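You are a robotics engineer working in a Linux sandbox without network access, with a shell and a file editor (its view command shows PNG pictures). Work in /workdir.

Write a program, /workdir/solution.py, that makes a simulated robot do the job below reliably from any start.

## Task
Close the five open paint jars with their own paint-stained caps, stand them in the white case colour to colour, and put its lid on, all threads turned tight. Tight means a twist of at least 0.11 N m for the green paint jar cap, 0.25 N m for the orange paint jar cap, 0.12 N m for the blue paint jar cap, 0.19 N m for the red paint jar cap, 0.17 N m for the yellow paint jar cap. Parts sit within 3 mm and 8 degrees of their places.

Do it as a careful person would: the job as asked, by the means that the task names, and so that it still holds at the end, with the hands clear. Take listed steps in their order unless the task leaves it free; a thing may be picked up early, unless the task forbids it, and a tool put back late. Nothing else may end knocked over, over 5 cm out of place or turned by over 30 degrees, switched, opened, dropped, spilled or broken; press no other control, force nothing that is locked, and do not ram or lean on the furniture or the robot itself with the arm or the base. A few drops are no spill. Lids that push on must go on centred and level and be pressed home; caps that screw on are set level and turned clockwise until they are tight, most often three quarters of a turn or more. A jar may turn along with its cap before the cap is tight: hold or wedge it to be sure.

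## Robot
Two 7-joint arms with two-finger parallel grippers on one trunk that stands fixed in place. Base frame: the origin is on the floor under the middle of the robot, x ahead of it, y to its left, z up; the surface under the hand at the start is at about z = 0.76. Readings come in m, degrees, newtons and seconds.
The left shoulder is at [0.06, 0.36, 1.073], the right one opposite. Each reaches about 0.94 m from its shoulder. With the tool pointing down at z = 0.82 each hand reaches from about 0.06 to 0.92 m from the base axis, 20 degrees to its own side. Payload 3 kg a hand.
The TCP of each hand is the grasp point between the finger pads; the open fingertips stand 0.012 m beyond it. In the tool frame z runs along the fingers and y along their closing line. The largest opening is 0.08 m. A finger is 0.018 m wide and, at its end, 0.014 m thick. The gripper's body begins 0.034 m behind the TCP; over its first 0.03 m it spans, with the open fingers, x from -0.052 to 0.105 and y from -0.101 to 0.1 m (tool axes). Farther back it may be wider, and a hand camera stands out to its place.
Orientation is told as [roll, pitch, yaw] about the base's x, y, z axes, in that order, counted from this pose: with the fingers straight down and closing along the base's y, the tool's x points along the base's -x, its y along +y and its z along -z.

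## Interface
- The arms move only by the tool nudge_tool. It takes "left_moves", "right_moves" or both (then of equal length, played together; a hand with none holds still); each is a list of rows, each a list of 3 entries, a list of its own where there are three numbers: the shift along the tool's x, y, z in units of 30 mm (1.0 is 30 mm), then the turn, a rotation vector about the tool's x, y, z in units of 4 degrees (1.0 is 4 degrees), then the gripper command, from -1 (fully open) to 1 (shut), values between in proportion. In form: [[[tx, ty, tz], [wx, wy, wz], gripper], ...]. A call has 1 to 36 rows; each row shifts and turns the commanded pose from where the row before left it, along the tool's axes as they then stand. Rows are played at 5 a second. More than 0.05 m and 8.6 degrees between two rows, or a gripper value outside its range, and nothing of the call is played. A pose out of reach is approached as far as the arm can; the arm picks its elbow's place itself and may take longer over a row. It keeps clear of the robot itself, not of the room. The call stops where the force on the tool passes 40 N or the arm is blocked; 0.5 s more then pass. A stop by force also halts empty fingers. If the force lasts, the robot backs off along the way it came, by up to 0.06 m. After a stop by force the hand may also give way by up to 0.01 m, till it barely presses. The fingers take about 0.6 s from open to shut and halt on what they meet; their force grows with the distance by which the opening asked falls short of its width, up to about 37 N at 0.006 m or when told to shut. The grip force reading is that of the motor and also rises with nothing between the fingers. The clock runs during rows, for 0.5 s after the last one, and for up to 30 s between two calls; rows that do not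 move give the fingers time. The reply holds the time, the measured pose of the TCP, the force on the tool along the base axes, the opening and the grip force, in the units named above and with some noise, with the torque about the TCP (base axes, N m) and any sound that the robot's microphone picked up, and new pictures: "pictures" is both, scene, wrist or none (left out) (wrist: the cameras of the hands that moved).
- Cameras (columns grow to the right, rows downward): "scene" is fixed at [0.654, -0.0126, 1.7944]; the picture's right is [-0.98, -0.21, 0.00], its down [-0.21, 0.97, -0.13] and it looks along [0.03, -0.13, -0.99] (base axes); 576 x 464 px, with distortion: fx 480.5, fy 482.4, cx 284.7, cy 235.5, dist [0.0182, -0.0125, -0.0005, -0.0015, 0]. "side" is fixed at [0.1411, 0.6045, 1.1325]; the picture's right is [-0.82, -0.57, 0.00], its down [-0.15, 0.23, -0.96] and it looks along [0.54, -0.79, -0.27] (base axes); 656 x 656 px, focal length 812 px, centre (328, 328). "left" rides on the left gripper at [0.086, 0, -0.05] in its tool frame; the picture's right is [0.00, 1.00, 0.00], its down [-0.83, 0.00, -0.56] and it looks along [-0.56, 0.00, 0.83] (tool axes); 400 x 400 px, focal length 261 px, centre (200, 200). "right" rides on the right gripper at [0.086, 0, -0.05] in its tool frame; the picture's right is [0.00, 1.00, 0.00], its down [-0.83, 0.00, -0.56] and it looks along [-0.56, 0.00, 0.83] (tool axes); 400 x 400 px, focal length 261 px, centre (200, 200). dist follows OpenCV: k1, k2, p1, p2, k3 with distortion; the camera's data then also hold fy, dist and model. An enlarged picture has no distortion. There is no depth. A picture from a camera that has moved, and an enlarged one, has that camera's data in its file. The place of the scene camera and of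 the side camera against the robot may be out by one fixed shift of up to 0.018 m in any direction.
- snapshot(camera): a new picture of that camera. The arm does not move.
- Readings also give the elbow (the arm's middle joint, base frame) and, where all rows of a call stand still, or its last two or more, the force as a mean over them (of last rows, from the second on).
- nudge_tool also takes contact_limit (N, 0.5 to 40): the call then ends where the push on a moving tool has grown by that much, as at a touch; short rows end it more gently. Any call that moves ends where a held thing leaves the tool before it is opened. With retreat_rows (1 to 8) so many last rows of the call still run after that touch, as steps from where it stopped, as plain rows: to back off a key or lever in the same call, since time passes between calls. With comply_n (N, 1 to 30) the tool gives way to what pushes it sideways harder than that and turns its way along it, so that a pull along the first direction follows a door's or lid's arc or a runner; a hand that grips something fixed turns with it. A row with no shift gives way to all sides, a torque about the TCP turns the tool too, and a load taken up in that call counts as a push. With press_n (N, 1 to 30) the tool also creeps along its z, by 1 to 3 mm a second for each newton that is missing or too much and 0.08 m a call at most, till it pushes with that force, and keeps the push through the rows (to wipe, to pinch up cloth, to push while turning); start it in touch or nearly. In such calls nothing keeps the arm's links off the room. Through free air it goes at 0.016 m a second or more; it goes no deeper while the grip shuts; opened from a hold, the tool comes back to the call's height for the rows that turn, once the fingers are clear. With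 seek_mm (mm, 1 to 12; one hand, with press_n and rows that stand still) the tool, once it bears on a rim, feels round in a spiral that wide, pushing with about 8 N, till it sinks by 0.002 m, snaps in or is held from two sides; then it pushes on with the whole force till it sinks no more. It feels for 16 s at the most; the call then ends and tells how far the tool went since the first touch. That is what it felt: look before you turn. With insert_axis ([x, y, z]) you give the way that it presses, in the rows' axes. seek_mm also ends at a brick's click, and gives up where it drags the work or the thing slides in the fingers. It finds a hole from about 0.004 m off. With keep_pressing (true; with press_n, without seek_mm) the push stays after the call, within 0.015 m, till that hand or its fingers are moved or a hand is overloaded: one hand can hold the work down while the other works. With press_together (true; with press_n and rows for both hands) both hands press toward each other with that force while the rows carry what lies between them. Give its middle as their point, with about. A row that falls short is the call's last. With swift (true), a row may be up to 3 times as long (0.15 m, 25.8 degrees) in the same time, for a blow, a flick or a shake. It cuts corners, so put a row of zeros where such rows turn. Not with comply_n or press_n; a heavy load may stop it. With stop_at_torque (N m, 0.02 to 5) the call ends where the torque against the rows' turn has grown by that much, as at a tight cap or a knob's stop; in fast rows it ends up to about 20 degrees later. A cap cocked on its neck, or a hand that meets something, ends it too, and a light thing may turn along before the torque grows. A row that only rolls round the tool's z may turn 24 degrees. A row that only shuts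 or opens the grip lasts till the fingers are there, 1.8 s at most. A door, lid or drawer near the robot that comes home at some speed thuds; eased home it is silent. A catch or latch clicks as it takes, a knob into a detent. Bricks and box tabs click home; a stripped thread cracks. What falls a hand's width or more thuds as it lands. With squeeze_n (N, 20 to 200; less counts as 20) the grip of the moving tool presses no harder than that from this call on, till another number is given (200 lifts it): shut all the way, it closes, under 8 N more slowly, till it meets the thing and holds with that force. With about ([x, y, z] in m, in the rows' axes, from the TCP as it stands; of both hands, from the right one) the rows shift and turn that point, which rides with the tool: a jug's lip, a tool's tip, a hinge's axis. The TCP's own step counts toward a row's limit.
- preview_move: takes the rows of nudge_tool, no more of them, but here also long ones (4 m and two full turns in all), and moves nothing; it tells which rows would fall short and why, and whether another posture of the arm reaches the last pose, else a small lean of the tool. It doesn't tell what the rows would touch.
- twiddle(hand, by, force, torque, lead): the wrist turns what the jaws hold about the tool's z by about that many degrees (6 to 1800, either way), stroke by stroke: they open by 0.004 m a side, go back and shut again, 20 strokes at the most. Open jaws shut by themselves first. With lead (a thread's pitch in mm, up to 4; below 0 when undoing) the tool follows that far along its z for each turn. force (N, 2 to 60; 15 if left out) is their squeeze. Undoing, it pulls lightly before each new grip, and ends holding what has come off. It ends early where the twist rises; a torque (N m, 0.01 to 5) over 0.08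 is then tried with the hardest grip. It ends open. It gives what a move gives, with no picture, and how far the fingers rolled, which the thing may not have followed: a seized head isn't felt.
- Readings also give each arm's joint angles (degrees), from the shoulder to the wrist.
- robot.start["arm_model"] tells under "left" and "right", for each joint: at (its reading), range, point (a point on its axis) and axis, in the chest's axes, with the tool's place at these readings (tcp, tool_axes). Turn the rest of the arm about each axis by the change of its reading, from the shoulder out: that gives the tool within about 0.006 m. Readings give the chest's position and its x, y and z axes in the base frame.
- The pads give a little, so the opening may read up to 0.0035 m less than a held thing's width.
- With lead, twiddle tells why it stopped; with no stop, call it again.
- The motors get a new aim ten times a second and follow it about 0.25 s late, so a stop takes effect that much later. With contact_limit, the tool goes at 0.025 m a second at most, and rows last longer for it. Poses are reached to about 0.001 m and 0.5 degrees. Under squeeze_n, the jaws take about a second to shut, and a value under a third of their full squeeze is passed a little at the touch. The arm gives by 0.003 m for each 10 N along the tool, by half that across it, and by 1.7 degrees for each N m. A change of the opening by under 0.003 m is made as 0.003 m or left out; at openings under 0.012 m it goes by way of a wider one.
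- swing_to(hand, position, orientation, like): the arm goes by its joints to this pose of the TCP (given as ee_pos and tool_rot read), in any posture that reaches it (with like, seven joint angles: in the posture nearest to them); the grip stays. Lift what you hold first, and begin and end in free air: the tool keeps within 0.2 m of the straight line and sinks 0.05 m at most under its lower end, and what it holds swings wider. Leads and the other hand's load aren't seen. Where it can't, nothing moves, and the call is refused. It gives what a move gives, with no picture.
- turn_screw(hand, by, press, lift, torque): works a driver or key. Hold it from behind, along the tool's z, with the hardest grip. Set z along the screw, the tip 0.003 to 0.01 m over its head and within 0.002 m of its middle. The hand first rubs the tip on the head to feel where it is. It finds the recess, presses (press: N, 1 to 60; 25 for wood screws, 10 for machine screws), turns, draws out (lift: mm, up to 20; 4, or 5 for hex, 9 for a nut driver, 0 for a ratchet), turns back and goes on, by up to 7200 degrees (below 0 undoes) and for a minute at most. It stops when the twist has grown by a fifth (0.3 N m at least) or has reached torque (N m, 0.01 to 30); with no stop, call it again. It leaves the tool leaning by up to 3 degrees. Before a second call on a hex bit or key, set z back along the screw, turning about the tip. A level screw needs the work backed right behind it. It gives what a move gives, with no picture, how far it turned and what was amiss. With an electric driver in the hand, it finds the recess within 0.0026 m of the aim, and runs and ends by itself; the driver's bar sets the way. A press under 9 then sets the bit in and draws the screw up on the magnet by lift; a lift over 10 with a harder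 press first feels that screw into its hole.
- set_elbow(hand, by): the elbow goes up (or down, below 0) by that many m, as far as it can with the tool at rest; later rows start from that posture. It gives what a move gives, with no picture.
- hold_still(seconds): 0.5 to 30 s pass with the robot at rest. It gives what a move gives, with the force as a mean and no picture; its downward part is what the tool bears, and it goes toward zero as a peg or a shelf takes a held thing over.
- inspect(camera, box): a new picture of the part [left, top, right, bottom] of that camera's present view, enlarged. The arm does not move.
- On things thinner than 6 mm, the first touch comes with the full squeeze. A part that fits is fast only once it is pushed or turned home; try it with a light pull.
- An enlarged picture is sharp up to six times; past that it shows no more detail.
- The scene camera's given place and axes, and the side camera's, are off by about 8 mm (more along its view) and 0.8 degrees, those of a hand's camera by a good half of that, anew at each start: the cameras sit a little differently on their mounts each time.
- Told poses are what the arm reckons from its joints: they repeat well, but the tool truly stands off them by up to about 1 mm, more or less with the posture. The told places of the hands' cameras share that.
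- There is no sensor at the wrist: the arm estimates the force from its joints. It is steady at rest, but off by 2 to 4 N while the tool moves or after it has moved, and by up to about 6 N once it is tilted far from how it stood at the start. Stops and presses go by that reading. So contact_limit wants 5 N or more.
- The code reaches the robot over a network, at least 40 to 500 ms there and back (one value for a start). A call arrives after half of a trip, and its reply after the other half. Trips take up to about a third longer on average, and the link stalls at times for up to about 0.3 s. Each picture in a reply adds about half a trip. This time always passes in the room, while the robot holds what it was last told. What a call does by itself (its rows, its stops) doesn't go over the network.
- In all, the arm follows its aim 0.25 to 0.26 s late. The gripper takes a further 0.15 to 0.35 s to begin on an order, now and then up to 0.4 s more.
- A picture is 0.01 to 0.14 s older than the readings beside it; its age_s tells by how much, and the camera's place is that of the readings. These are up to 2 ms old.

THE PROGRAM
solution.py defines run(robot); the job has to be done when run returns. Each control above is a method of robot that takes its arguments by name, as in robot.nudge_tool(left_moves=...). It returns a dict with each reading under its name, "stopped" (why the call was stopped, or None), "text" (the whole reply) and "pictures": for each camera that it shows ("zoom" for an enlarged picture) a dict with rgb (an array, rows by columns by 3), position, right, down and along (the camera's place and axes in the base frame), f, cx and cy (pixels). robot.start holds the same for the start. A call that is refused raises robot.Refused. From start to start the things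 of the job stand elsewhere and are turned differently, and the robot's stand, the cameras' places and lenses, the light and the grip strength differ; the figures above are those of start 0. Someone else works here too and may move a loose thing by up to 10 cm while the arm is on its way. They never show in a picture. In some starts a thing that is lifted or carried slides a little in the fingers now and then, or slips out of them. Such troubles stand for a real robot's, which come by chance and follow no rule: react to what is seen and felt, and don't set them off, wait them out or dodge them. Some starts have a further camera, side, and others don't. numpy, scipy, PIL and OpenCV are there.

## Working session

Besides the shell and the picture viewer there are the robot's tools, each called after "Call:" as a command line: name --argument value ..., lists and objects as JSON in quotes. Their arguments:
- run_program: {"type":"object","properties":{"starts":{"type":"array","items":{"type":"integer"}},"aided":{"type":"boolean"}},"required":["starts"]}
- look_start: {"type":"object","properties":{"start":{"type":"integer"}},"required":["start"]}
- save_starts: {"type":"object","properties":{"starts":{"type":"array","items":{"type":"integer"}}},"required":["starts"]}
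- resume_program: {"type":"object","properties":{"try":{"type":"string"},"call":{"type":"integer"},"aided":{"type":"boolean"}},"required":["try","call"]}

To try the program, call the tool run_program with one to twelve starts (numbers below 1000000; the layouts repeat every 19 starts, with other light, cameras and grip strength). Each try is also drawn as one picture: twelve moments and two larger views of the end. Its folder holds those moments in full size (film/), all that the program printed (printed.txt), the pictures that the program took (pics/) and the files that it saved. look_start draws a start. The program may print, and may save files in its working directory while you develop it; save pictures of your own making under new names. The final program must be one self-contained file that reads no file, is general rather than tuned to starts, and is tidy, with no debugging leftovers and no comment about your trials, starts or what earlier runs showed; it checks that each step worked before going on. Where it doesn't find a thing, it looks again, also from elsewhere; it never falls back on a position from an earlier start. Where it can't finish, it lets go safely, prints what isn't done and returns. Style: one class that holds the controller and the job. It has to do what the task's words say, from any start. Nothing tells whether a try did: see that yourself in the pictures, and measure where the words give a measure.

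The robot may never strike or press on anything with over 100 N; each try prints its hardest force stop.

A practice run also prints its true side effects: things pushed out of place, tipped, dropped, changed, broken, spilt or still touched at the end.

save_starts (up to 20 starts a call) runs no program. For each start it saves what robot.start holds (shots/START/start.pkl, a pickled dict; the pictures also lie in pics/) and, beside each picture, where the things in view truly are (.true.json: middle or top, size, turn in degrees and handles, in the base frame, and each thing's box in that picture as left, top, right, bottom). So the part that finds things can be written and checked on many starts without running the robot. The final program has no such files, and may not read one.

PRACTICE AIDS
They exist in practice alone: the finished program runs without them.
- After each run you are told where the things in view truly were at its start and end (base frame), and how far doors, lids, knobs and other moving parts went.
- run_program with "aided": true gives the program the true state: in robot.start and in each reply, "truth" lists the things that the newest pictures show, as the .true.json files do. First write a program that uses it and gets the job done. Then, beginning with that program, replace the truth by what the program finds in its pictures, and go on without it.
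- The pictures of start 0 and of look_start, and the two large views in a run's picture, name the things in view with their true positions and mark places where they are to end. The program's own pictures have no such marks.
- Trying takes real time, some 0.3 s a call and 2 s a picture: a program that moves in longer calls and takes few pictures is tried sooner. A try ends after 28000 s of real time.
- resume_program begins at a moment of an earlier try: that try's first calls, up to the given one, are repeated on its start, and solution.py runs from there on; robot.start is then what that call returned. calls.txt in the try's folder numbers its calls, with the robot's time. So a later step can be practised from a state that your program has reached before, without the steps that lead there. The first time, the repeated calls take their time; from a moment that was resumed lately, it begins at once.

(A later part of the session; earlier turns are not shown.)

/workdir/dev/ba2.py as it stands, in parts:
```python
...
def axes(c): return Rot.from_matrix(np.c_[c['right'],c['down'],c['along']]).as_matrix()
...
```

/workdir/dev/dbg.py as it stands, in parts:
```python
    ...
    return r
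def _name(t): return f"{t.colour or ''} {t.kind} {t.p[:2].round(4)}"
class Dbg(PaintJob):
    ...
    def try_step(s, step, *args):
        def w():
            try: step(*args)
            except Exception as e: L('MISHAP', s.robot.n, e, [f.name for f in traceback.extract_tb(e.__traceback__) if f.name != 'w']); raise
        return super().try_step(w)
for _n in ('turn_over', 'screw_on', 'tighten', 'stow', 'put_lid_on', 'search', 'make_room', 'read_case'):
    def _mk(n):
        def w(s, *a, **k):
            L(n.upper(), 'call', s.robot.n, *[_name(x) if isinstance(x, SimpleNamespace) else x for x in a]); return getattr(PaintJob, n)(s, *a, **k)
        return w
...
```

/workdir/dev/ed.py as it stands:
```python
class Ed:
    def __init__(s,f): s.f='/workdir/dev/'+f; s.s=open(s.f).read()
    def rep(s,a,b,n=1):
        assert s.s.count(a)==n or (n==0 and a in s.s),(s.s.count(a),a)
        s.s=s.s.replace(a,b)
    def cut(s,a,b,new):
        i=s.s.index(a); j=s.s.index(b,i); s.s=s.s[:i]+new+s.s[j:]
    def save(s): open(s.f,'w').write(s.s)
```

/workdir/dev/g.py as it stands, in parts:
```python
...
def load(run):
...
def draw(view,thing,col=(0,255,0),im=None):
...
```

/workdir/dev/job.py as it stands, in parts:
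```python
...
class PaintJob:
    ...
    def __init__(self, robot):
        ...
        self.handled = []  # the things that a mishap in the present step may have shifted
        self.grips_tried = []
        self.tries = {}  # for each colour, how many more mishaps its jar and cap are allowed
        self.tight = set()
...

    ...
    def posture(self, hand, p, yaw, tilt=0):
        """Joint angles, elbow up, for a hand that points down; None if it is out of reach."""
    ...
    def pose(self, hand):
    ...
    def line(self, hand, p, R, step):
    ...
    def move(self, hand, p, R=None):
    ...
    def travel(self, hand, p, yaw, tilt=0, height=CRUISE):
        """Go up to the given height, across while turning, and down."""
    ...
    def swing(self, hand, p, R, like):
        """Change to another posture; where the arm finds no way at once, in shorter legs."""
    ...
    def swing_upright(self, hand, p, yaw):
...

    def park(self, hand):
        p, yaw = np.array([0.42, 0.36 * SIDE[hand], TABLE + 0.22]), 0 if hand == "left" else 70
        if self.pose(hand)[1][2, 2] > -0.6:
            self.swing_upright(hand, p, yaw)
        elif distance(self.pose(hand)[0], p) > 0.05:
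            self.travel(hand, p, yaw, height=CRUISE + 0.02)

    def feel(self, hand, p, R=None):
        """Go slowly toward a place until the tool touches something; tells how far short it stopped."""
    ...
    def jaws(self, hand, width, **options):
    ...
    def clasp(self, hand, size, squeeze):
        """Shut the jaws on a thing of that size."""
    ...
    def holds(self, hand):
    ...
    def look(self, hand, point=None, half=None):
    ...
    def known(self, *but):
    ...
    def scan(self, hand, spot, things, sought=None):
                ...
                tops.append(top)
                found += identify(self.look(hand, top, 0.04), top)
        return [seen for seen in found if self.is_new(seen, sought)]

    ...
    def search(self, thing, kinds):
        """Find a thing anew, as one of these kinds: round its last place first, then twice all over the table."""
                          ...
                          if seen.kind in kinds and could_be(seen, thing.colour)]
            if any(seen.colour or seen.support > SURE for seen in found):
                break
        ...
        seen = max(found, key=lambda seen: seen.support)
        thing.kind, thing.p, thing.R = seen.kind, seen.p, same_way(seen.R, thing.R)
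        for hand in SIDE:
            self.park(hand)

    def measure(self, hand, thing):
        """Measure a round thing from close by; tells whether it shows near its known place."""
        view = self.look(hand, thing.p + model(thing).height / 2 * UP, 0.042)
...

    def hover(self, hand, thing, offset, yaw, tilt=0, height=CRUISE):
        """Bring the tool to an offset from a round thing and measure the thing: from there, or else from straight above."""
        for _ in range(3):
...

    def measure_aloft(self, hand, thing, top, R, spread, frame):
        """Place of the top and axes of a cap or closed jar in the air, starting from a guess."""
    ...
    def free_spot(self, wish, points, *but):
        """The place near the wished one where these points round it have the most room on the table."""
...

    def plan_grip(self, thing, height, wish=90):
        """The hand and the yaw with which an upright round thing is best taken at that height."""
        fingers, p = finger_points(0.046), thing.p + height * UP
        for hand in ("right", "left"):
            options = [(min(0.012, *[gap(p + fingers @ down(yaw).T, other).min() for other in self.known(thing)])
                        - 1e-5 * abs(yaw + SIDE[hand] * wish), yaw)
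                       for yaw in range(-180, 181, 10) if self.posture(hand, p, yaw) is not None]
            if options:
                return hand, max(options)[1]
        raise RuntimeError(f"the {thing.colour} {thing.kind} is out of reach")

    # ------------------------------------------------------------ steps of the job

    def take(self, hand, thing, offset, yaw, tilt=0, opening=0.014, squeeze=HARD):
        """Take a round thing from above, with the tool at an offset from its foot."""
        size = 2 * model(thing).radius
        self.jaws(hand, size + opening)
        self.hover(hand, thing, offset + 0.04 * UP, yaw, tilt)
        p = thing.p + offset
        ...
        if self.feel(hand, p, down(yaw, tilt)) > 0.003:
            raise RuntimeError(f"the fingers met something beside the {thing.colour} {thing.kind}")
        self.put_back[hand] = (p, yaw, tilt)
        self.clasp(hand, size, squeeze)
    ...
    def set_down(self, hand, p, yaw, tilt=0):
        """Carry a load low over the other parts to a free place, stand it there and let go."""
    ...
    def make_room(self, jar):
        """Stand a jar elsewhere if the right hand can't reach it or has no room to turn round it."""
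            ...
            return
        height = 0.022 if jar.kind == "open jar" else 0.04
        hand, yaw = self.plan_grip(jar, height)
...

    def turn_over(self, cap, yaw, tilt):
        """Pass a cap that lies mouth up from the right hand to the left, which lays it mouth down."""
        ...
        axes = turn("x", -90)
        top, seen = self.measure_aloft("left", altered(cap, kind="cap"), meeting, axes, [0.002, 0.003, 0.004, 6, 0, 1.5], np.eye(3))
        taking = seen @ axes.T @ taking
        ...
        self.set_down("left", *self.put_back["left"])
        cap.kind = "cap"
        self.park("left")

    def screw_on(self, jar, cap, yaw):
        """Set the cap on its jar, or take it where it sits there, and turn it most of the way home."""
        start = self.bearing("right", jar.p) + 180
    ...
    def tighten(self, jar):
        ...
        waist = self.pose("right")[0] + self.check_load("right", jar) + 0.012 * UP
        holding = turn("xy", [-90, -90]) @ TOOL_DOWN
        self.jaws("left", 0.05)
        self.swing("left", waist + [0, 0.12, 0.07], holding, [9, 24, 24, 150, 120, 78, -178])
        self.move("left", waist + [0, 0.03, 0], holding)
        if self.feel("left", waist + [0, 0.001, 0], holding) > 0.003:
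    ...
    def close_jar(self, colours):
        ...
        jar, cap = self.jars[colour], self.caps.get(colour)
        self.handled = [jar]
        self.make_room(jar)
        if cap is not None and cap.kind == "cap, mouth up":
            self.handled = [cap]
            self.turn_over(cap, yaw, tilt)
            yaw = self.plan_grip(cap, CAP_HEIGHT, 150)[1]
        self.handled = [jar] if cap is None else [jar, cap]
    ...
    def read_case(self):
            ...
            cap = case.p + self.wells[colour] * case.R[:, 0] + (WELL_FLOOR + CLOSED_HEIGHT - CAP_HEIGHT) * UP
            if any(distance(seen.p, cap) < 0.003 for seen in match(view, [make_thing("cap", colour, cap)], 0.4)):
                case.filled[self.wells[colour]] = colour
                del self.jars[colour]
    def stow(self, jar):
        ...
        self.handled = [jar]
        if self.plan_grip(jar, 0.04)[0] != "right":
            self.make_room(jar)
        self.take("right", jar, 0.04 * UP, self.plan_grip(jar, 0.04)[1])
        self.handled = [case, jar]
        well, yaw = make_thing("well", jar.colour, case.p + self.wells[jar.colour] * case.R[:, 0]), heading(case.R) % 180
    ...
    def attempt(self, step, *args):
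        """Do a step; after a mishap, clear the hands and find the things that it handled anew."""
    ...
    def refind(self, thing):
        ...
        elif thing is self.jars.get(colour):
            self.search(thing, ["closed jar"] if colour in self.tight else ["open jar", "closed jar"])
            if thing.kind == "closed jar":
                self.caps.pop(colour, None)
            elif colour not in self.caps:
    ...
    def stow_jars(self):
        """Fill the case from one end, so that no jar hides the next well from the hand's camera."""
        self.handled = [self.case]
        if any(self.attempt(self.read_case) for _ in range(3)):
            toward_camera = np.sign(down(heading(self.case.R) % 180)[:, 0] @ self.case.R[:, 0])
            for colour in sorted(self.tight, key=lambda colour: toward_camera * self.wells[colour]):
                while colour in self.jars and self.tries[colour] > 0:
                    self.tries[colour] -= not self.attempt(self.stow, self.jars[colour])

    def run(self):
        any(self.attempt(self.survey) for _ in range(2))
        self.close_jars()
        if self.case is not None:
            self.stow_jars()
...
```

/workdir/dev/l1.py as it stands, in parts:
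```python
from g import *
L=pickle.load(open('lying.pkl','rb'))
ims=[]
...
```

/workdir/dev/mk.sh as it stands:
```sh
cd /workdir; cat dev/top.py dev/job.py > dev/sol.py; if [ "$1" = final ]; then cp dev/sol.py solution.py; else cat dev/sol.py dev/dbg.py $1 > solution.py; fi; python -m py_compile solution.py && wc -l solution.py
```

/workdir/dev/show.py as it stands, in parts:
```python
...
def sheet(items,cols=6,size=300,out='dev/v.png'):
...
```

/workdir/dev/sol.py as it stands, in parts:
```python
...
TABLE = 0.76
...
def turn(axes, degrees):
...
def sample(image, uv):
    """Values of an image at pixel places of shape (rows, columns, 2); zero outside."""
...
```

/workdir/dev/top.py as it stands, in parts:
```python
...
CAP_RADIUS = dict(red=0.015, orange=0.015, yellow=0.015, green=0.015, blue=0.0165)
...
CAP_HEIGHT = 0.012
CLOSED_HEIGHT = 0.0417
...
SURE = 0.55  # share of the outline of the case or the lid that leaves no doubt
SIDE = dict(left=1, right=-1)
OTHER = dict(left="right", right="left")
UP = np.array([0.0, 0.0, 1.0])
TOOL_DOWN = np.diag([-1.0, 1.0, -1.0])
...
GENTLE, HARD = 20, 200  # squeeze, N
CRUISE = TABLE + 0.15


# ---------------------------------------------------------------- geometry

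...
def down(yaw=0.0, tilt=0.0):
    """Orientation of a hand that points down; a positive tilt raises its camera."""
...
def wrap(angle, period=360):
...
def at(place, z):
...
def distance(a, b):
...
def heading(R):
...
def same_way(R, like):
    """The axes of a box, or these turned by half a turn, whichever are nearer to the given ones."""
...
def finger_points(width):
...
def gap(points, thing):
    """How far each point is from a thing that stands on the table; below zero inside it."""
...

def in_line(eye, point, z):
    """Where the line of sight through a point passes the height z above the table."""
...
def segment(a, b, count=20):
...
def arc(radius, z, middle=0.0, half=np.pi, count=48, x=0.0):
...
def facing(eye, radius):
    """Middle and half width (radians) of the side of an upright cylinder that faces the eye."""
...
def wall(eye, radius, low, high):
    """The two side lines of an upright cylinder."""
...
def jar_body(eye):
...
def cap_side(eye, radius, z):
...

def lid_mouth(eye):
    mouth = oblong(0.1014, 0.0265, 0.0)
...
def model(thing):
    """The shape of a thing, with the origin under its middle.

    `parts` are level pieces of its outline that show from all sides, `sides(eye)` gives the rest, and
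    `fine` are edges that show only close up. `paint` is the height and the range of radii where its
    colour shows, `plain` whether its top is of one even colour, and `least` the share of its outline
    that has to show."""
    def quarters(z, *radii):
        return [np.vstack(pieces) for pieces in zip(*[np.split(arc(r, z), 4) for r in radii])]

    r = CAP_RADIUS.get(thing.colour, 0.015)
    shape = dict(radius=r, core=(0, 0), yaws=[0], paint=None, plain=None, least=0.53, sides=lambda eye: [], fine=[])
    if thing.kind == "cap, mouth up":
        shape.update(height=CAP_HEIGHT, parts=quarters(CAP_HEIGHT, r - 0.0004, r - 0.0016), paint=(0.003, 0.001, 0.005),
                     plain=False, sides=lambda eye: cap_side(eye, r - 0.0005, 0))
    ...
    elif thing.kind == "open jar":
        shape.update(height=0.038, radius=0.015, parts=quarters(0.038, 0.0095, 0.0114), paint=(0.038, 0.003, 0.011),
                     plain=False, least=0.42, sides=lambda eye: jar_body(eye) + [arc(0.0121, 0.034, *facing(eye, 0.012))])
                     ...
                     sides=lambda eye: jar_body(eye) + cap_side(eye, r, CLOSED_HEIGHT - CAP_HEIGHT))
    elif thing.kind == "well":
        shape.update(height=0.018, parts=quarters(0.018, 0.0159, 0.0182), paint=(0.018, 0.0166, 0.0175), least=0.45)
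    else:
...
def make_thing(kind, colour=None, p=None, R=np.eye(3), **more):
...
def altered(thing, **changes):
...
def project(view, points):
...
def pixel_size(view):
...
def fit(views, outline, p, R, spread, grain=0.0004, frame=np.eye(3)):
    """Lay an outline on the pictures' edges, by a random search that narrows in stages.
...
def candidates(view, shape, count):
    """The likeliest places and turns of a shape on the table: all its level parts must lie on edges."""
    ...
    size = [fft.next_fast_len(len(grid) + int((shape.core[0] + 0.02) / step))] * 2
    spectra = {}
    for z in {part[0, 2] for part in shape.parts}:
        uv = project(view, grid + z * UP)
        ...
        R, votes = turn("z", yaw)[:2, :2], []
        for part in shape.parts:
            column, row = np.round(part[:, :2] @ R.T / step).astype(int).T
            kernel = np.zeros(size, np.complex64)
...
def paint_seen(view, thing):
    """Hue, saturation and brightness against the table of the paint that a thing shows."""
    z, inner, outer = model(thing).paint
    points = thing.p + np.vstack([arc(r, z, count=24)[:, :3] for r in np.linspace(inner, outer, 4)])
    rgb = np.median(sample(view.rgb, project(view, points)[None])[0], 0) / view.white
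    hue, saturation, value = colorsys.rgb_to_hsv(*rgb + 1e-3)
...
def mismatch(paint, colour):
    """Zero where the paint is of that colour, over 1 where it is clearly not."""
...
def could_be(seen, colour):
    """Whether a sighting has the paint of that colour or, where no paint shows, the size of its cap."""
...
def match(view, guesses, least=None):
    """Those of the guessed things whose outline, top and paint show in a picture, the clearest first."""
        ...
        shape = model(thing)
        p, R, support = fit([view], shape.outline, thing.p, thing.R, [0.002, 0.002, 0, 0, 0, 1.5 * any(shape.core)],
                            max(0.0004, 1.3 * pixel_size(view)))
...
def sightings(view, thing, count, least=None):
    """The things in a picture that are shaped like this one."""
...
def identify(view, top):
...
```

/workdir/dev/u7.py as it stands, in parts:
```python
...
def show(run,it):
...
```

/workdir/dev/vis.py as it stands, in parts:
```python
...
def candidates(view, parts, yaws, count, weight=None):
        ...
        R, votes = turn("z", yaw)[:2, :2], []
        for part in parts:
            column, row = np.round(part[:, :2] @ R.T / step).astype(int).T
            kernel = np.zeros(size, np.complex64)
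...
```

```bash
cd /workdir/dev && cp top.py top_024.bak && cp job.py job_024.bak && cat > ed1.py <<'E'
from ed import Ed
e=Ed('top.py')
e.rep('''def lid_mouth(eye):''','''def laid(outline):
    """The outline of an upright jar, laid on its side with the cap along x."""
    return outline[:, [2, 1, 0, 5, 4, 3]] * [1, 1, -1, 1, 1, -1] + [-CLOSED_HEIGHT / 2, 0, 0.015, 0, 0, 0]


def lying_jar(eye, radius):
    """The outline of a closed jar on its side; the ribs of the cap tell one end from the other."""
    eye = np.array([0.015 - eye[2], eye[1], eye[0] + CLOSED_HEIGHT / 2])
    middle, half = facing(eye, radius)
    ribs = [segment(at(xy, 0.032), at(xy, 0.04), 5) for xy in arc(radius, 0, middle, 0.8, count=24)]
    return laid(np.vstack(jar_body(eye) + cap_side(eye, radius, CLOSED_HEIGHT - CAP_HEIGHT)
                          + [arc(radius - 0.0005, CLOSED_HEIGHT, middle, half)] + ribs))


def lid_mouth(eye):''')
e.cut('''    `parts` are level pieces''','''    def quarters''','''    `parts` are level pieces of its outline that show from all sides, `sides(eye)` gives the rest, and
    `fine` are edges that show only close up; a thing without such parts has `rough` ones to be found by.
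    `paint` are places where its colour shows, `plain` tells whether its top is of one even colour, and
    `least` is the share of its outline that has to show."""
''')
e.rep('''    r = CAP_RADIUS.get(thing.colour, 0.015)
''','''    def ring(z, inner, outer):
        return [arc(r, z, count=24) for r in np.linspace(inner, outer, 4)]

    r = CAP_RADIUS.get(thing.colour, 0.015)
''')
e.rep("paint=(0.003, 0.001, 0.005)","paint=ring(0.003, 0.001, 0.005)")
e.rep("paint=(0.038, 0.003, 0.011)","paint=ring(0.038, 0.003, 0.011)")
e.rep("paint=(0.018, 0.0166, 0.0175)","paint=ring(0.018, 0.0166, 0.0175)")
e.rep('''    elif thing.kind == "well":''','''    elif thing.kind == "lying jar":
        rough = [segment((-0.018, y, 0.015), (0.019, y, 0.015)) for y in (-0.015, 0.015)]
        rough += [np.vstack([segment((0.011, y, 0.029), (0.019, y, 0.029), 5) for y in np.linspace(-0.008, 0.008, 6)]),
                  np.vstack([segment((x, -0.008, 0.029), (x, 0.008, 0.029), 10) for x in (0.009, 0.0205)])]
        shape.update(height=0.031, radius=0.015, core=(CLOSED_HEIGHT / 2 - 0.015, 0), yaws=np.arange(0, 360, 6), parts=[],
                     rough=rough, sides=lambda eye: [lying_jar(eye, r)],
                     paint=[laid(arc(0.0145, z, np.pi, 0.7)) for z in (0.023, 0.024)])
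    elif thing.kind == "well":''')
e.rep('''    spectra = {}
    for z in {part[0, 2] for part in shape.parts}:''','''    parts, spectra = shape.parts or shape.rough, {}
    for z in {part[0, 2] for part in parts}:''')
e.rep("        for part in shape.parts:\n","        for part in parts:\n")
e.rep('''    z, inner, outer = model(thing).paint
    points = thing.p + np.vstack([arc(r, z, count=24)[:, :3] for r in np.linspace(inner, outer, 4)])
''','''    points = thing.p + np.vstack(model(thing).paint)[:, :3] @ thing.R.T
''')
e.rep("[0.002, 0.002, 0, 0, 0, 1.5 * any(shape.core)]","[0.002, 0.002, 0, 0, 0, np.ptp(shape.yaws[:2]) / 2]")
e.save()
E
python ed1.py && sh mk.sh && cat > l4.py <<'E'
from g import *
L=pickle.load(open('lying.pkl','rb'))
ims=[]
for run,(j,c,vs) in L.items():
    col={'1002':'green','4005':'blue','7008':'red','rt77':'orange'}[run[-4:]]
    th=make_thing('lying jar',col); ax=np.subtract(c,j); yaw=np.degrees(np.arctan2(ax[1],ax[0]))
    print(run,j,round(yaw))
    for v,inside in vs:
        if not inside: continue
        v.cache={}
        t=time.time(); cs=candidates(v,model(th),4); t=time.time()-t
        out=[]
        for p,R in cs:
            sh=model(th); p2,R2,s=fit([v],sh.outline,p,R,[0.002,0.002,0,0,0,3],max(0.0004,1.3*pixel_size(v)))
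            seen=altered(th,p=p2,R=R2); pa=paint_seen(v,seen)
            out.append(f"[{distance(p2,j)*1000:.0f}mm {wrap(heading(R2)-yaw):.0f}d s{s:.2f} m{mismatch(pa,col):.1f}]")
            if len(out)==1:
                u=np.clip(project(v,np.r_[j,0.775]).astype(int),60,340); im=draw(v,seen)
                ims.append((im[u[1]-60:u[1]+60,u[0]-60:u[0]+60],f'{s:.2f}'))
        print(f'  {t:.1f}s',*out)
sheet(ims,5,260,'v.png')
E
python l4.py
```

```text
1375 solution.py
024_start1002 [0.571, 0.05] 176
  0.8s [8mm 87d s0.17 m13.8] [1mm -1d s0.40 m1.4] [118mm 148d s0.18 m14.5]
  0.7s [8mm 88d s0.16 m16.0] [1mm -2d s0.40 m1.3] [27mm -93d s0.19 m27.4]
  0.7s [7mm 86d s0.14 m4.6] [1mm -4d s0.32 m1.7] [4mm -2d s0.33 m1.3] [102mm -138d s0.22 m14.9]
  0.7s [111mm -0d s0.12 m22.0] [1mm -3d s0.36 m0.5] [7mm 87d s0.20 m13.8] [29mm 180d s0.27 m10.7]
  0.8s [4mm -1d s0.47 m0.0] [15mm -178d s0.27 m0.6] [34mm -176d s0.24 m1.2]
  0.8s [1mm -2d s0.36 m0.2] [8mm 87d s0.18 m12.9] [103mm -0d s0.13 m19.6] [10mm 179d s0.19 m0.1]
  0.7s [135mm -91d s0.21 m13.3] [141mm -94d s0.19 m10.8] [155mm -91d s0.23 m14.0] [117mm -92d s0.21 m14.4]
024_start4005 [0.579, -0.085] 35
  0.7s [81mm 48d s0.25 m2.8] [3mm -1d s0.48 m0.2] [78mm -131d s0.27 m2.6] [69mm -129d s0.22 m2.5]
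  0.7s [1mm -1d s0.46 m2.3] [80mm -132d s0.30 m3.1] [75mm 49d s0.24 m3.5] [81mm 53d s0.21 m2.8]
  0.6s [2mm 2d s0.46 m0.4] [105mm -16d s0.18 m4.6] [118mm 72d s0.19 m4.2] [111mm -21d s0.19 m3.9]
  0.7s [2mm -1d s0.46 m0.8] [10mm 92d s0.18 m2.8] [31mm -179d s0.44 m0.7] [145mm -175d s0.23 m19.3]
  1.1s [70mm 49d s0.24 m3.9] [78mm 50d s0.23 m8.3] [77mm -127d s0.27 m3.7] [1mm -1d s0.45 m1.6]
024_start7008 [0.607, 0.013] -21
  0.6s [5mm -93d s0.26 m0.0] [2mm 1d s0.41 m0.0] [31mm 178d s0.35 m34.9] [111mm -39d s0.17 m2.6]
  0.7s [5mm -93d s0.24 m0.0] [3mm 180d s0.26 m0.0] [3mm -6d s0.31 m0.0] [135mm 93d s0.19 m12.7]
  0.7s [3mm 3d s0.41 m0.0] [4mm -10d s0.36 m0.0] [8mm -92d s0.23 m0.0] [165mm 140d s0.15 m25.3]
  0.6s [3mm -93d s0.25 m0.0] [88mm -74d s0.26 m4.5] [89mm -73d s0.22 m4.1] [2mm -3d s0.35 m0.0]
023_start77 [0.523, -0.07] 104
  0.6s [9mm 92d s0.22 m5.5] [1mm 3d s0.44 m0.1] [6mm 93d s0.22 m7.6] [30mm -179d s0.29 m50.9]
  0.6s [0mm 3d s0.45 m0.0] [11mm 93d s0.20 m3.7] [64mm 147d s0.14 m1.6] [91mm -55d s0.16 m44.0]
  0.7s [6mm 95d s0.20 m3.0] [2mm 1d s0.35 m0.1] [12mm -87d s0.15 m2.8] [73mm 28d s0.25 m1.4]
```

View /workdir/dev/v.png

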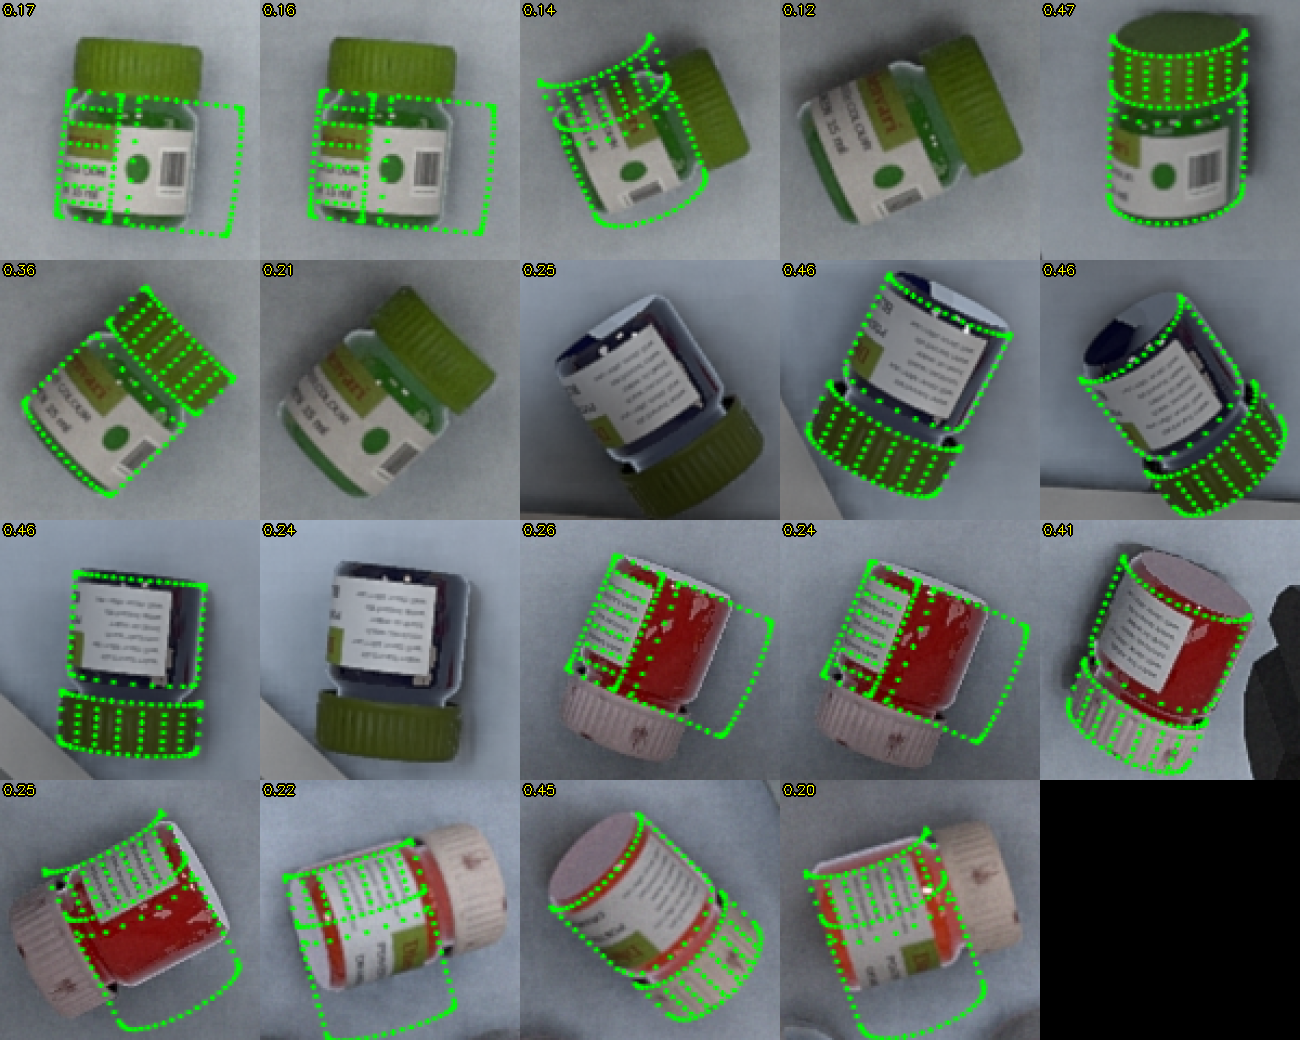

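```bash
cd /workdir/dev && cat > l5.py <<'E'
from g import *
L=pickle.load(open('lying.pkl','rb'))
ims=[]
for run,(j,c,vs) in L.items():
    col={'1002':'green','4005':'blue','7008':'red','rt77':'orange'}[run[-4:]]
    ax=np.subtract(c,j); yaw=np.degrees(np.arctan2(ax[1],ax[0]))
    th=make_thing('lying jar',col,at(j,TABLE),turn('z',yaw)); n=0
    for v,inside in vs:
        if not inside: continue
        v.cache={}
        p,R,s=fit([v],model(th).outline,th.p,th.R,[0.002,0.002,0,0,0,3],0.0006)
        eye=(v.origin-p)@R; eye=np.array([0.015 - eye[2], eye[1], eye[0] + CLOSED_HEIGHT / 2]); mid,half=facing(eye,0.015)
        z,u=np.meshgrid(np.linspace(0.05,-0.01,300),np.linspace(-0.03,0.03,300),indexing='ij')
        d=np.sqrt(np.maximum(0.015**2-u**2,0))
        P=np.stack([d*np.cos(mid)-u*np.sin(mid),d*np.sin(mid)+u*np.cos(mid),z,0*z,0*z,0*z],-1).reshape(-1,6)
        uv=project(v,p+laid(P)[:,:3]@R.T).reshape(300,300,2)
        im=sample(v.rgb,uv).copy()
        for k in range(0,45,5): cv2.line(im,(45,250-5*k),(60 if k%10 else 70,250-5*k),(255,255,0),1)
        ims.append((im,f'{s:.2f}')); n+=1
        if n==3: break
sheet(ims,4,300,'v.png')
E
python l5.py
```

```text
(no output)
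```

View /workdir/dev/v.png

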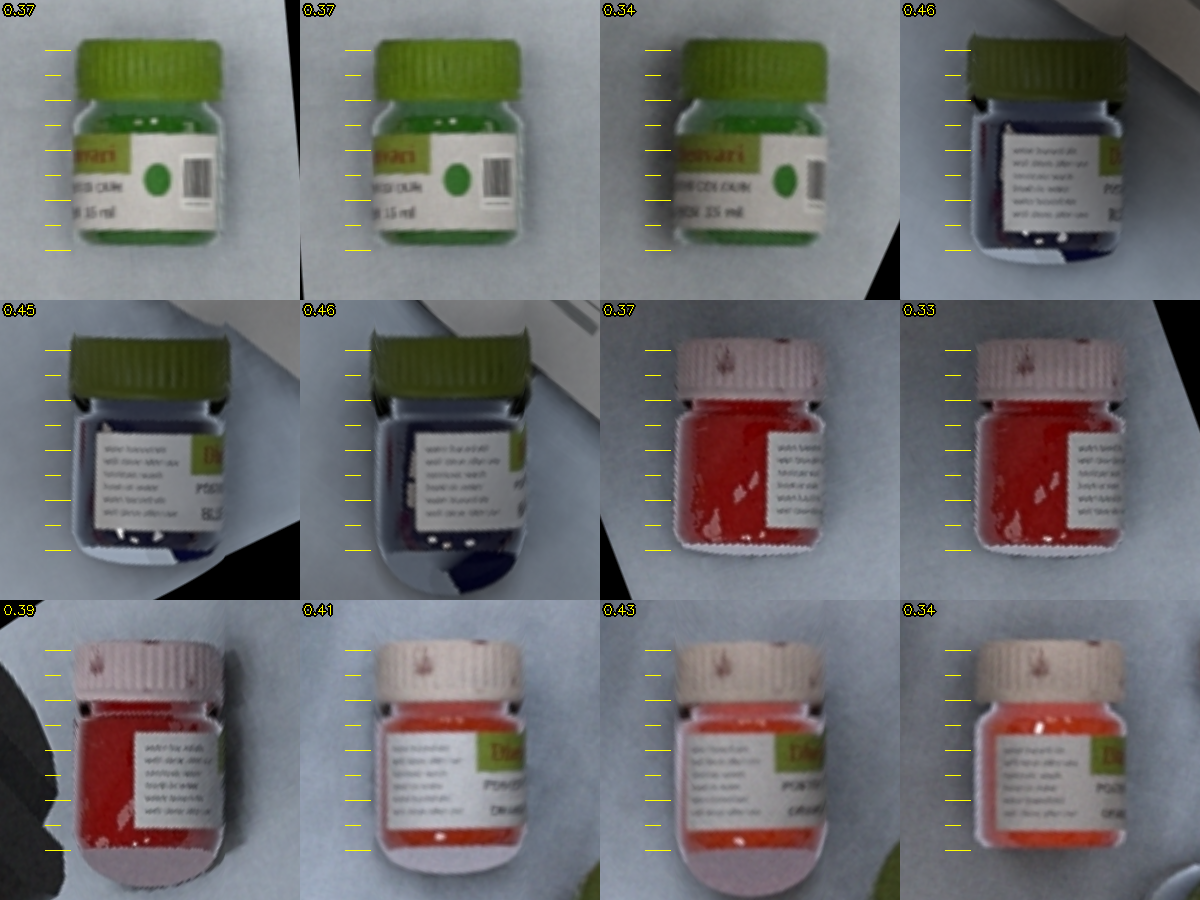

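```bash
cd /workdir/dev && cat > ed2.py <<'E'
from ed import Ed
e=Ed('top.py')
e.cut('def lying_jar','def lid_mouth','''def lying_jar(eye, radius):
    """The outline of a closed jar on its side, with the edges of its label."""
    eye = np.array([0.015 - eye[2], eye[1], eye[0] + CLOSED_HEIGHT / 2])
    side = facing(eye, 0.015)
    label = [arc(0.015, z, *side, count=24) for z in (0.004, 0.023)]
    ends = [arc(0.0138, 0.0004, *side), arc(radius - 0.0005, CLOSED_HEIGHT, *side)]
    return laid(np.vstack(label + ends + cap_side(eye, radius, CLOSED_HEIGHT - CAP_HEIGHT) + [wall(eye, 0.0148, 0.003, 0.026)]))


''')
e.cut("        rough += [np.vstack([segment((0.011","        shape.update(height=0.031",'''        rough += [np.vstack([segment((x, -0.009, 0.028), (x, 0.009, 0.028), 12) for x in xs])
                  for xs in ((-0.0205, -0.017, 0.002), (0.009, 0.0208))]
''')
e.rep("for z in (0.023, 0.024)]","for z in (0.002, 0.0245, 0.0255)]")
e.save()
E
python ed2.py && sh mk.sh && sed -i 's/m{mismatch(pa,col):.1f}\]/m{mismatch(pa,col):.1f} {np.round(pa,2) if s>0.5 else ""}]/' l4.py && python l4.py
```

```text
1375 solution.py
024_start1002 [0.571, 0.05] 176
  0.7s [1mm -2d s0.55 m0.0 [108.22   0.52   0.48]] [11mm 177d s0.28 m0.4 ] [12mm 178d s0.36 m15.9 ] [114mm 95d s0.15 m14.3 ]
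  0.7s [1mm -2d s0.55 m0.0 [105.4    0.57   0.45]] [11mm 177d s0.27 m0.6 ] [12mm 178d s0.37 m13.2 ] [10mm -93d s0.18 m14.3 ]
  0.7s [1mm -2d s0.51 m0.0 [108.43   0.48   0.49]] [103mm -147d s0.23 m14.0 ] [150mm 154d s0.27 m14.1 ] [8mm -93d s0.21 m2.4 ]
  0.7s [1mm -2d s0.53 m0.0 [109.17   0.48   0.48]] [8mm -93d s0.22 m3.3 ] [121mm -1d s0.12 m26.5 ] [22mm 179d s0.17 m1.7 ]
  0.6s [4mm -1d s0.56 m0.0 [110.48   0.52   0.48]] [14mm 180d s0.33 m0.0 ] [6mm 174d s0.35 m16.2 ] [25mm 4d s0.21 m1.0 ]
  0.7s [2mm -2d s0.54 m0.0 [109.56   0.47   0.47]] [10mm 178d s0.30 m0.3 ] [74mm -90d s0.29 m20.8 ] [9mm -99d s0.22 m3.8 ]
  0.8s [1mm -1d s0.56 m0.1 [112.57   0.48   0.56]] [10mm 178d s0.31 m0.5 ] [22mm 178d s0.19 m1.7 ] [136mm -91d s0.16 m13.3 ]
024_start4005 [0.579, -0.085] 35
  0.7s [3mm -1d s0.56 m0.0 [247.21   0.32   0.28]] [14mm 177d s0.24 m0.0 ] [8mm 87d s0.26 m0.3 ] [6mm -89d s0.33 m0.0 ]
  0.8s [1mm -2d s0.55 m0.0 [244.74   0.31   0.28]] [14mm 179d s0.48 m0.0 ] [77mm 50d s0.33 m2.3 ] [10mm 92d s0.20 m0.0 ]
  0.6s [4mm 176d s0.34 m2.4 ] [8mm -177d s0.39 m1.6 ] [10mm -1d s0.30 m1.7 ] [108mm 37d s0.14 m4.6 ]
  0.6s [2mm -1d s0.52 m0.0 [238.38   0.29   0.22]] [9mm 91d s0.35 m0.0 ] [4mm -89d s0.30 m1.9 ] [10mm 180d s0.38 m3.2 ]
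  0.7s [1mm -2d s0.52 m0.0 [245.04   0.3    0.27]] [10mm 91d s0.34 m0.0 ] [10mm 179d s0.38 m5.4 ] [77mm 49d s0.25 m2.6 ]
024_start7008 [0.607, 0.013] -21
  0.8s [2mm 1d s0.49 m0.0 ] [93mm -88d s0.25 m0.1 ] [91mm 98d s0.24 m0.2 ] [131mm 42d s0.27 m27.3 ]
  0.7s [2mm 1d s0.47 m0.0 ] [88mm 106d s0.33 m0.2 ] [86mm -76d s0.28 m0.3 ] [81mm -27d s0.25 m0.3 ]
  0.7s [135mm 42d s0.30 m16.4 ] [166mm 37d s0.32 m48.6 ] [140mm 93d s0.29 m24.4 ] [147mm -139d s0.28 m26.8 ]
  0.7s [3mm -0d s0.47 m0.0 ] [9mm 179d s0.34 m0.0 ] [126mm 89d s0.13 m14.0 ] [69mm -103d s0.23 m3.4 ]
023_start77 [0.523, -0.07] 104
  0.7s [1mm 2d s0.56 m0.0 [7.49 0.79 0.82]] [11mm -177d s0.39 m3.7 ] [77mm 45d s0.29 m26.7 ] [12mm -177d s0.34 m0.1 ]
  0.6s [0mm 2d s0.63 m0.0 [7.78 0.76 0.81]] [11mm -178d s0.42 m1.3 ] [67mm 45d s0.31 m1.4 ] [76mm 37d s0.29 m21.7 ]
  0.7s [2mm 2d s0.53 m0.0 [9.28 0.8  0.95]] [10mm -177d s0.33 m1.5 ] [12mm -177d s0.23 m0.1 ] [73mm 42d s0.34 m1.6 ]
```

```bash
cd /workdir/dev && cat > ed3.py <<'E'
from ed import Ed
e=Ed('top.py')
e.rep("rough=rough, sides=lambda eye: [lying_jar(eye, r)],","rough=rough, sides=lambda eye: [lying_jar(eye, r)], least=0.43,")
e.rep('''def in_line(''','''def breadth(thing, yaw):
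    """The width of a jar or cap between the fingers of a hand with that yaw."""
    shape = model(thing)
    return 2 * (shape.radius + shape.core[0] * abs(down(yaw)[:, 1] @ thing.R[:, 0]))


def in_line(''')
e.rep('''CRUISE = TABLE + 0.15
''','''CRUISE = TABLE + 0.15
LEVEL_LEFT = np.array([[0.0, 1.0, 0.0], [0.0, 0.0, -1.0], [-1.0, 0.0, 0.0]])  # pointing right, camera below
LEVEL_LEFT_JOINTS = [9, 24, 24, 150, 120, 78, -178]
''')
e.save()
e=Ed('job.py')
e.rep('''        self.grips_tried = []
''','''        self.grips_tried = []  # colour, yaw and tilt of the grips on caps so far
        self.grips_blocked = []  # thing and yaw of the grips that met something
''')
e.rep('''        if self.pose(hand)[1][2, 2] > -0.6:
            self.swing_upright(hand, p, yaw)
        elif distance(self.pose(hand)[0], p) > 0.05:
            self.travel(hand, p, yaw, height=CRUISE + 0.02)
''','''        if self.pose(hand)[1][2, 2] < -0.6 and distance(self.pose(hand)[0], p) > 0.05:
            self.travel(hand, p, yaw, height=CRUISE + 0.02)
        if np.abs(self.now[hand + "_joint angles"] - self.posture(hand, p, yaw)).max() > 35:
            self.swing_upright(hand, p, yaw)
''')
e.rep('''    def park(self, hand):
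''','''    def park(self, hand):
        """Draw an arm back to its own side, with the hand pointing down and the elbow up."""
''')
e.rep('''                found += identify(self.look(hand, top, 0.04), top)
''','''                view = self.look(hand, top, 0.04)
                found += sightings(view, hint, 4)[:1] if hint.kind == "lying jar" else identify(view, top)
''')
e.rep('''            if any(seen.colour or seen.support > SURE for seen in found):''','''            if any(seen.support > min(SURE, model(seen).least + 0.08) if seen.colour else seen.support > SURE for seen in found):''')
e.rep('''seen.kind, seen.p, same_way(seen.R, thing.R)
''','''seen.kind, seen.p, seen.R if thing.colour else same_way(seen.R, thing.R)
''')
e.cut('''        """Measure a round thing from close by''','''    def hover''','''        """Measure a jar, cap or well from close by; tells whether it shows as it is known, near its place."""
        view = self.look(hand, thing.p + model(thing).height / 2 * UP, 0.042)
        found = [seen for seen in sightings(view, thing, 4) if could_be(seen, thing.colour) and distance(seen.p, thing.p) < 0.018]
        if not found or abs(heading(thing.R.T @ found[0].R)) > 12:
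            return False
        thing.p = found[0].p
        return True

''')
e.rep("Bring the tool to an offset from a round thing and measure the thing: from there, or else from straight above.","Bring the tool to an offset from a thing and measure the thing: from there, or else from straight above.")
e.cut('''    def plan_grip''','''    # ------------------------------------------------------------ steps''','''    def plan_grip(self, thing, height, wish=90):
        """The hand, the offset from the thing's foot and the yaw with which a jar or cap is best taken at that height."""
        for hand in ("right", "left"):
            options = []
            for yaw in heading(thing.R) + np.arange(-360, 361, 90 if thing.kind == "lying jar" else 10):
                size = breadth(thing, yaw)
                offset = height * UP - (CLOSED_HEIGHT - size) * 0.6 * thing.R[:, 0] * (thing.kind == "lying jar")
                if self.posture(hand, thing.p + offset, yaw) is not None:
                    fingers = thing.p + offset + finger_points(size + 0.014) @ down(yaw).T
                    room = min(0.012, *[gap(fingers, other).min() for other in self.known(thing)])
                    blocked = sum(other is thing and abs(wrap(yaw - a)) < 15 for other, a in self.grips_blocked)
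                    options.append((room - 0.004 * blocked - 1e-5 * abs(wrap(yaw + SIDE[hand] * wish)), yaw, offset))
            if options:
                _, yaw, offset = max(options, key=lambda option: option[0])
                return hand, offset, yaw
        raise RuntimeError(f"the {thing.colour} {thing.kind} is out of reach")

''')
e.rep('''        """Take a round thing from above, with the tool at an offset from its foot."""
        size = 2 * model(thing).radius
''','''        """Take a jar or cap from above, with the tool at an offset from its foot."""
        size = breadth(thing, yaw)
''')
e.rep('''            raise RuntimeError(f"the fingers met something beside the {thing.colour} {thing.kind}")
''','''            self.grips_blocked.append((thing, yaw))
            raise RuntimeError(f"the fingers met something beside the {thing.colour} {thing.kind}")
''')
e.cut('''        height = 0.022 if jar.kind''','''    def turn_over''','''        hand, offset, yaw = self.plan_grip(jar, 0.022 if jar.kind == "open jar" else 0.04)
        self.park(OTHER[hand])
        spot = self.free_spot([0.42, -0.22], [(0, 0)])
        self.take(hand, jar, offset, yaw)
        jar.p = spot
        self.put_back[hand] = (spot + offset, -90 * SIDE[hand], 0)
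        self.set_down(hand, *self.put_back[hand])
        self.park(hand)

    def hand_over(self, thing, top, R, retreat):
        """Let the left hand, with the axes R, take a cap or closed jar by its top and stand it in its place."""
        size = 2 * CAP_RADIUS[thing.colour]
        self.move("left", top - 0.02 * R[:, 2], R)
        if self.feel("left", top - 0.002 * R[:, 2], R) > 0.003:
            raise RuntimeError(f"the left hand met something beside the {thing.colour} {thing.kind}")
        self.clasp("left", size, GENTLE)
        self.jaws("right", size + 0.014)
        self.put_back["left"] = (thing.p + (model(thing).height + 0.002) * UP, 0, 0)
        self.move("right", self.pose("right")[0] + retreat)
        self.park("right")
        self.swing_upright("left", thing.p + (model(thing).height + 0.128) * UP, 0)
        self.set_down("left", *self.put_back["left"])
        self.park("left")

    def stand_up(self, jar):
        """Pass a jar that lies on its side from the right hand to the left, which stands it on the table.

        If it can't be taken with its cap pointing away from the right hand's camera, it is first laid elsewhere."""
        station, meeting = self.station(jar)
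        hand, offset, yaw = self.plan_grip(jar, 0.015, heading(jar.R))
        self.park(OTHER[hand])
        self.take(hand, jar, offset, yaw)
        turned, laying = wrap(yaw - heading(jar.R)), -45 * SIDE[hand]
        offset = offset @ jar.R
        jar.p, jar.R = station, turn("z", laying - turned)
        self.put_back[hand] = (station + jar.R @ offset, laying, 0)
        if hand == "left" or abs(turned) > 45:
            self.set_down(hand, *self.put_back[hand])
            return
        self.travel("right", meeting, 90)
        top = meeting + [0, CLOSED_HEIGHT / 2 - offset[0], 0]
        self.jaws("left", 2 * CAP_RADIUS[jar.colour] + 0.014)
        self.swing("left", top + [0, 0.1, 0.05], LEVEL_LEFT, LEVEL_LEFT_JOINTS)
        if not self.holds("right"):
            raise RuntimeError(f"the {jar.colour} jar has left the fingers")
        jar.kind, jar.R = "closed jar", np.eye(3)
        self.hand_over(jar, top, LEVEL_LEFT, [0, -0.04, 0.04])

    def set_upright(self, jar):
        for _ in range(3):
            if jar.kind == "lying jar":
                self.stand_up(jar)
        if jar.kind == "lying jar":
            raise RuntimeError(f"the {jar.colour} jar still lies on its side")

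''')
e.cut('''        top, seen = self.measure_aloft("left"''','''    def screw_on''','''        cap.kind = "cap"
        top, seen = self.measure_aloft("left", cap, meeting, axes, [0.002, 0.003, 0.004, 6, 0, 1.5], np.eye(3))
        self.hand_over(cap, top, seen @ axes.T @ taking, [0, -0.07, 0])

''')
e.rep('''        holding = turn("xy", [-90, -90]) @ TOOL_DOWN
''','')
e.rep("holding, [9, 24, 24, 150, 120, 78, -178])","LEVEL_LEFT, LEVEL_LEFT_JOINTS)")
e.rep(", holding)",", LEVEL_LEFT)",4)
e.rep('''        self.handled = [jar]
        self.make_room(jar)
''','''        self.handled = [jar]
        self.set_upright(jar)
        self.make_room(jar)
''')
e.rep("self.plan_grip(cap, CAP_HEIGHT, 150)[1]","self.plan_grip(cap, CAP_HEIGHT, 150)[2]")
e.rep('''            if any(distance(seen.p, cap) < 0.003 for seen in match(view, [make_thing("cap", colour, cap)], 0.4)):
''','''            outline = model(make_thing("cap", colour)).outline
            p, _, support = fit([view], outline, cap, np.eye(3), [0.002, 0.002, 0, 0, 0, 0], 1.3 * pixel_size(view))
            if support > 0.45 and distance(p, cap) < 0.0035:
''')
e.rep('''        if self.plan_grip(jar, 0.04)[0] != "right":
            self.make_room(jar)
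        self.take("right", jar, 0.04 * UP, self.plan_grip(jar, 0.04)[1])
''','''        self.set_upright(jar)
        if self.plan_grip(jar, 0.04)[0] != "right":
            self.make_room(jar)
        self.take("right", jar, *self.plan_grip(jar, 0.04)[1:])
''')
e.rep('''            self.search(thing, ["closed jar"] if colour in self.tight else ["open jar", "closed jar"])
            if thing.kind == "closed jar":
''','''            self.search(thing, ["closed jar", "lying jar"] + ["open jar"] * (colour not in self.tight))
            if thing.kind != "open jar":
''')
e.cut('''        """Fill the case from one end''','''    def run(self)''','''        """Fill the case from one end, so that no jar hides the next well from the hand's camera.

        A jar that gives trouble gets its turn again when the others are out of its way."""
        self.handled = [self.case]
        if any(self.attempt(self.read_case) for _ in range(3)):
            toward_camera = np.sign(down(heading(self.case.R) % 180)[:, 0] @ self.case.R[:, 0])
            for colour in 3 * sorted(self.tight, key=lambda colour: toward_camera * self.wells[colour]):
                self.tries[colour] = 4
                while colour in self.jars and self.tries[colour] > 0 and not self.attempt(self.stow, self.jars[colour]):
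                    self.tries[colour] -= 1

''')
e.save()
e=Ed('dbg.py')
e.rep("if f.name != 'w']); raise","if f.name != 'w'], s.now['left_joint angles'], s.now['right_joint angles']); raise")
e.rep("'make_room', 'read_case')","'make_room', 'read_case', 'stand_up', 'swing_upright')")
e.rep('''{t.p[:2].round(4)}"''','''{t.p[:2].round(4)} {heading(t.R):.0f}"''')
e.rep("if isinstance(x, SimpleNamespace) else x for x in a])","if isinstance(x, SimpleNamespace) else x for x in a], s.now['right_joint angles'])")
e.save()
E
python ed3.py && sh mk.sh && python -c "
from g import *
print(np.abs(LEVEL_LEFT-turn('xy',[-90,-90])@TOOL_DOWN).max())"; grep -n "_fit\|def fit" dbg.py
```

```text
1434 solution.py
2.220446049250313e-16
22:_fit = fit
23:def fit(views, outline, p, R, spread, grain=0.0004, frame=np.eye(3)):
24:    r = _fit(views, outline, p, R, spread, grain, frame)
```

```bash
cd /workdir/dev && cat > ed4.py <<'E'
from ed import Ed
e=Ed('job.py')
e.rep("seen.support > min(SURE, model(seen).least + 0.08) if seen.colour else seen.support > SURE","seen.support > SURE")
e.rep("< -0.6 and distance(self.pose(hand)[0], p) > 0.05:","< -0.6 and np.linalg.norm(self.pose(hand)[0] - p) > 0.03:")
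e.save()
E
python ed4.py && sh mk.sh && cat > l6.py <<'E'
from g import *
import re,glob,collections
def metrics(view,thing):
    shape = model(thing)
    local = np.vstack([arc(share * shape.radius, shape.height)[:, :3] for share in np.linspace(0.2, 0.8, 6)])
    shades = np.log(sample(view.rgb, project(view, thing.p+local)[None])[0] + 25.0)
    old=np.percentile(np.linalg.norm(shades - np.median(shades, 0), axis=1), 80)
    A=np.c_[local[:,:2],np.ones(len(local))]
    res=shades-A@np.linalg.lstsq(A,shades,rcond=None)[0]
    return old,np.percentile(np.linalg.norm(res,axis=1),80)
out=collections.defaultdict(list)
for run in sorted(glob.glob('/workdir/runs/02[24]_*')):
    name=run.split('/')[-1]; S=[d for d in load(name) if d['tag'].startswith('measure<measure')]
    M=[l for l in open(run+'/log.txt') if '  measure ' in l]
    if len(M)!=len(S): print(name,len(M),len(S)); continue
    for d,l in zip(S,M):
        if 'UNSEEN' in l or 'well' in l: continue
        m=re.search(r'measure (\w+) (.*?) \[(.*?)\]',l); t=make_thing(m[2],m[1],at([float(x) for x in m[3].split()],TABLE))
        out[m[2],m[1]].append(metrics(d['view'](),t))
for k in sorted(out):
    a=np.array(out[k]); print(k,len(a),'old',np.percentile(a[:,0],[0,5,50,95,100]),'new',np.percentile(a[:,1],[0,5,50,95,100]))
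E
python l6.py
```

```text
1434 solution.py
('cap', 'blue') 24 old [0.05 0.06 0.09 0.11 0.11] new [0.03 0.04 0.05 0.07 0.07]
('cap', 'green') 24 old [0.05 0.06 0.08 0.11 0.11] new [0.03 0.03 0.04 0.07 0.07]
('cap', 'orange') 24 old [0.04 0.04 0.06 0.1  0.1 ] new [0.03 0.03 0.04 0.05 0.06]
('cap', 'red') 24 old [0.03 0.04 0.07 0.09 0.1 ] new [0.02 0.03 0.04 0.05 0.05]
('cap', 'yellow') 24 old [0.04 0.05 0.08 0.09 0.11] new [0.02 0.02 0.04 0.04 0.05]
('cap, mouth up', 'blue') 24 old [0.37 0.42 0.61 0.69 0.73] new [0.34 0.36 0.48 0.6  0.66]
('cap, mouth up', 'green') 24 old [0.26 0.28 0.37 0.48 0.53] new [0.24 0.25 0.34 0.4  0.41]
('cap, mouth up', 'orange') 24 old [0.8  0.83 1.05 1.16 1.21] new [0.5  0.51 0.6  0.74 0.77]
('cap, mouth up', 'red') 24 old [0.76 0.89 1.41 1.55 1.64] new [0.56 0.59 0.83 0.93 1.03]
('cap, mouth up', 'yellow') 24 old [0.74 0.82 0.89 1.04 1.07] new [0.37 0.39 0.43 0.49 0.5 ]
('closed jar', 'blue') 27 old [0.1  0.1  0.13 0.15 0.15] new [0.04 0.04 0.06 0.09 0.1 ]
('closed jar', 'green') 26 old [0.06 0.06 0.11 0.13 0.13] new [0.03 0.03 0.06 0.08 0.09]
('closed jar', 'orange') 27 old [0.03 0.05 0.08 0.12 0.13] new [0.03 0.04 0.05 0.07 0.07]
('closed jar', 'red') 26 old [0.04 0.05 0.08 0.1  0.12] new [0.03 0.04 0.05 0.07 0.07]
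('closed jar', 'yellow') 25 old [0.04 0.04 0.08 0.13 0.18] new [0.03 0.03 0.05 0.06 0.07]
('open jar', 'blue') 25 old [0.66 0.67 0.79 0.94 0.99] new [0.72 0.76 0.85 0.96 1.02]
('open jar', 'green') 24 old [0.53 0.57 0.64 0.73 0.74] new [0.58 0.63 0.69 0.78 0.79]
('open jar', 'orange') 24 old [0.58 0.59 0.65 0.74 0.75] new [0.61 0.63 0.71 0.77 0.77]
('open jar', 'red') 24 old [0.61 0.62 0.7  0.78 0.81] new [0.67 0.69 0.77 0.89 0.92]
('open jar', 'yellow') 25 old [0.62 0.64 0.7  0.77 0.78] new [0.56 0.57 0.62 0.66 0.74]
```

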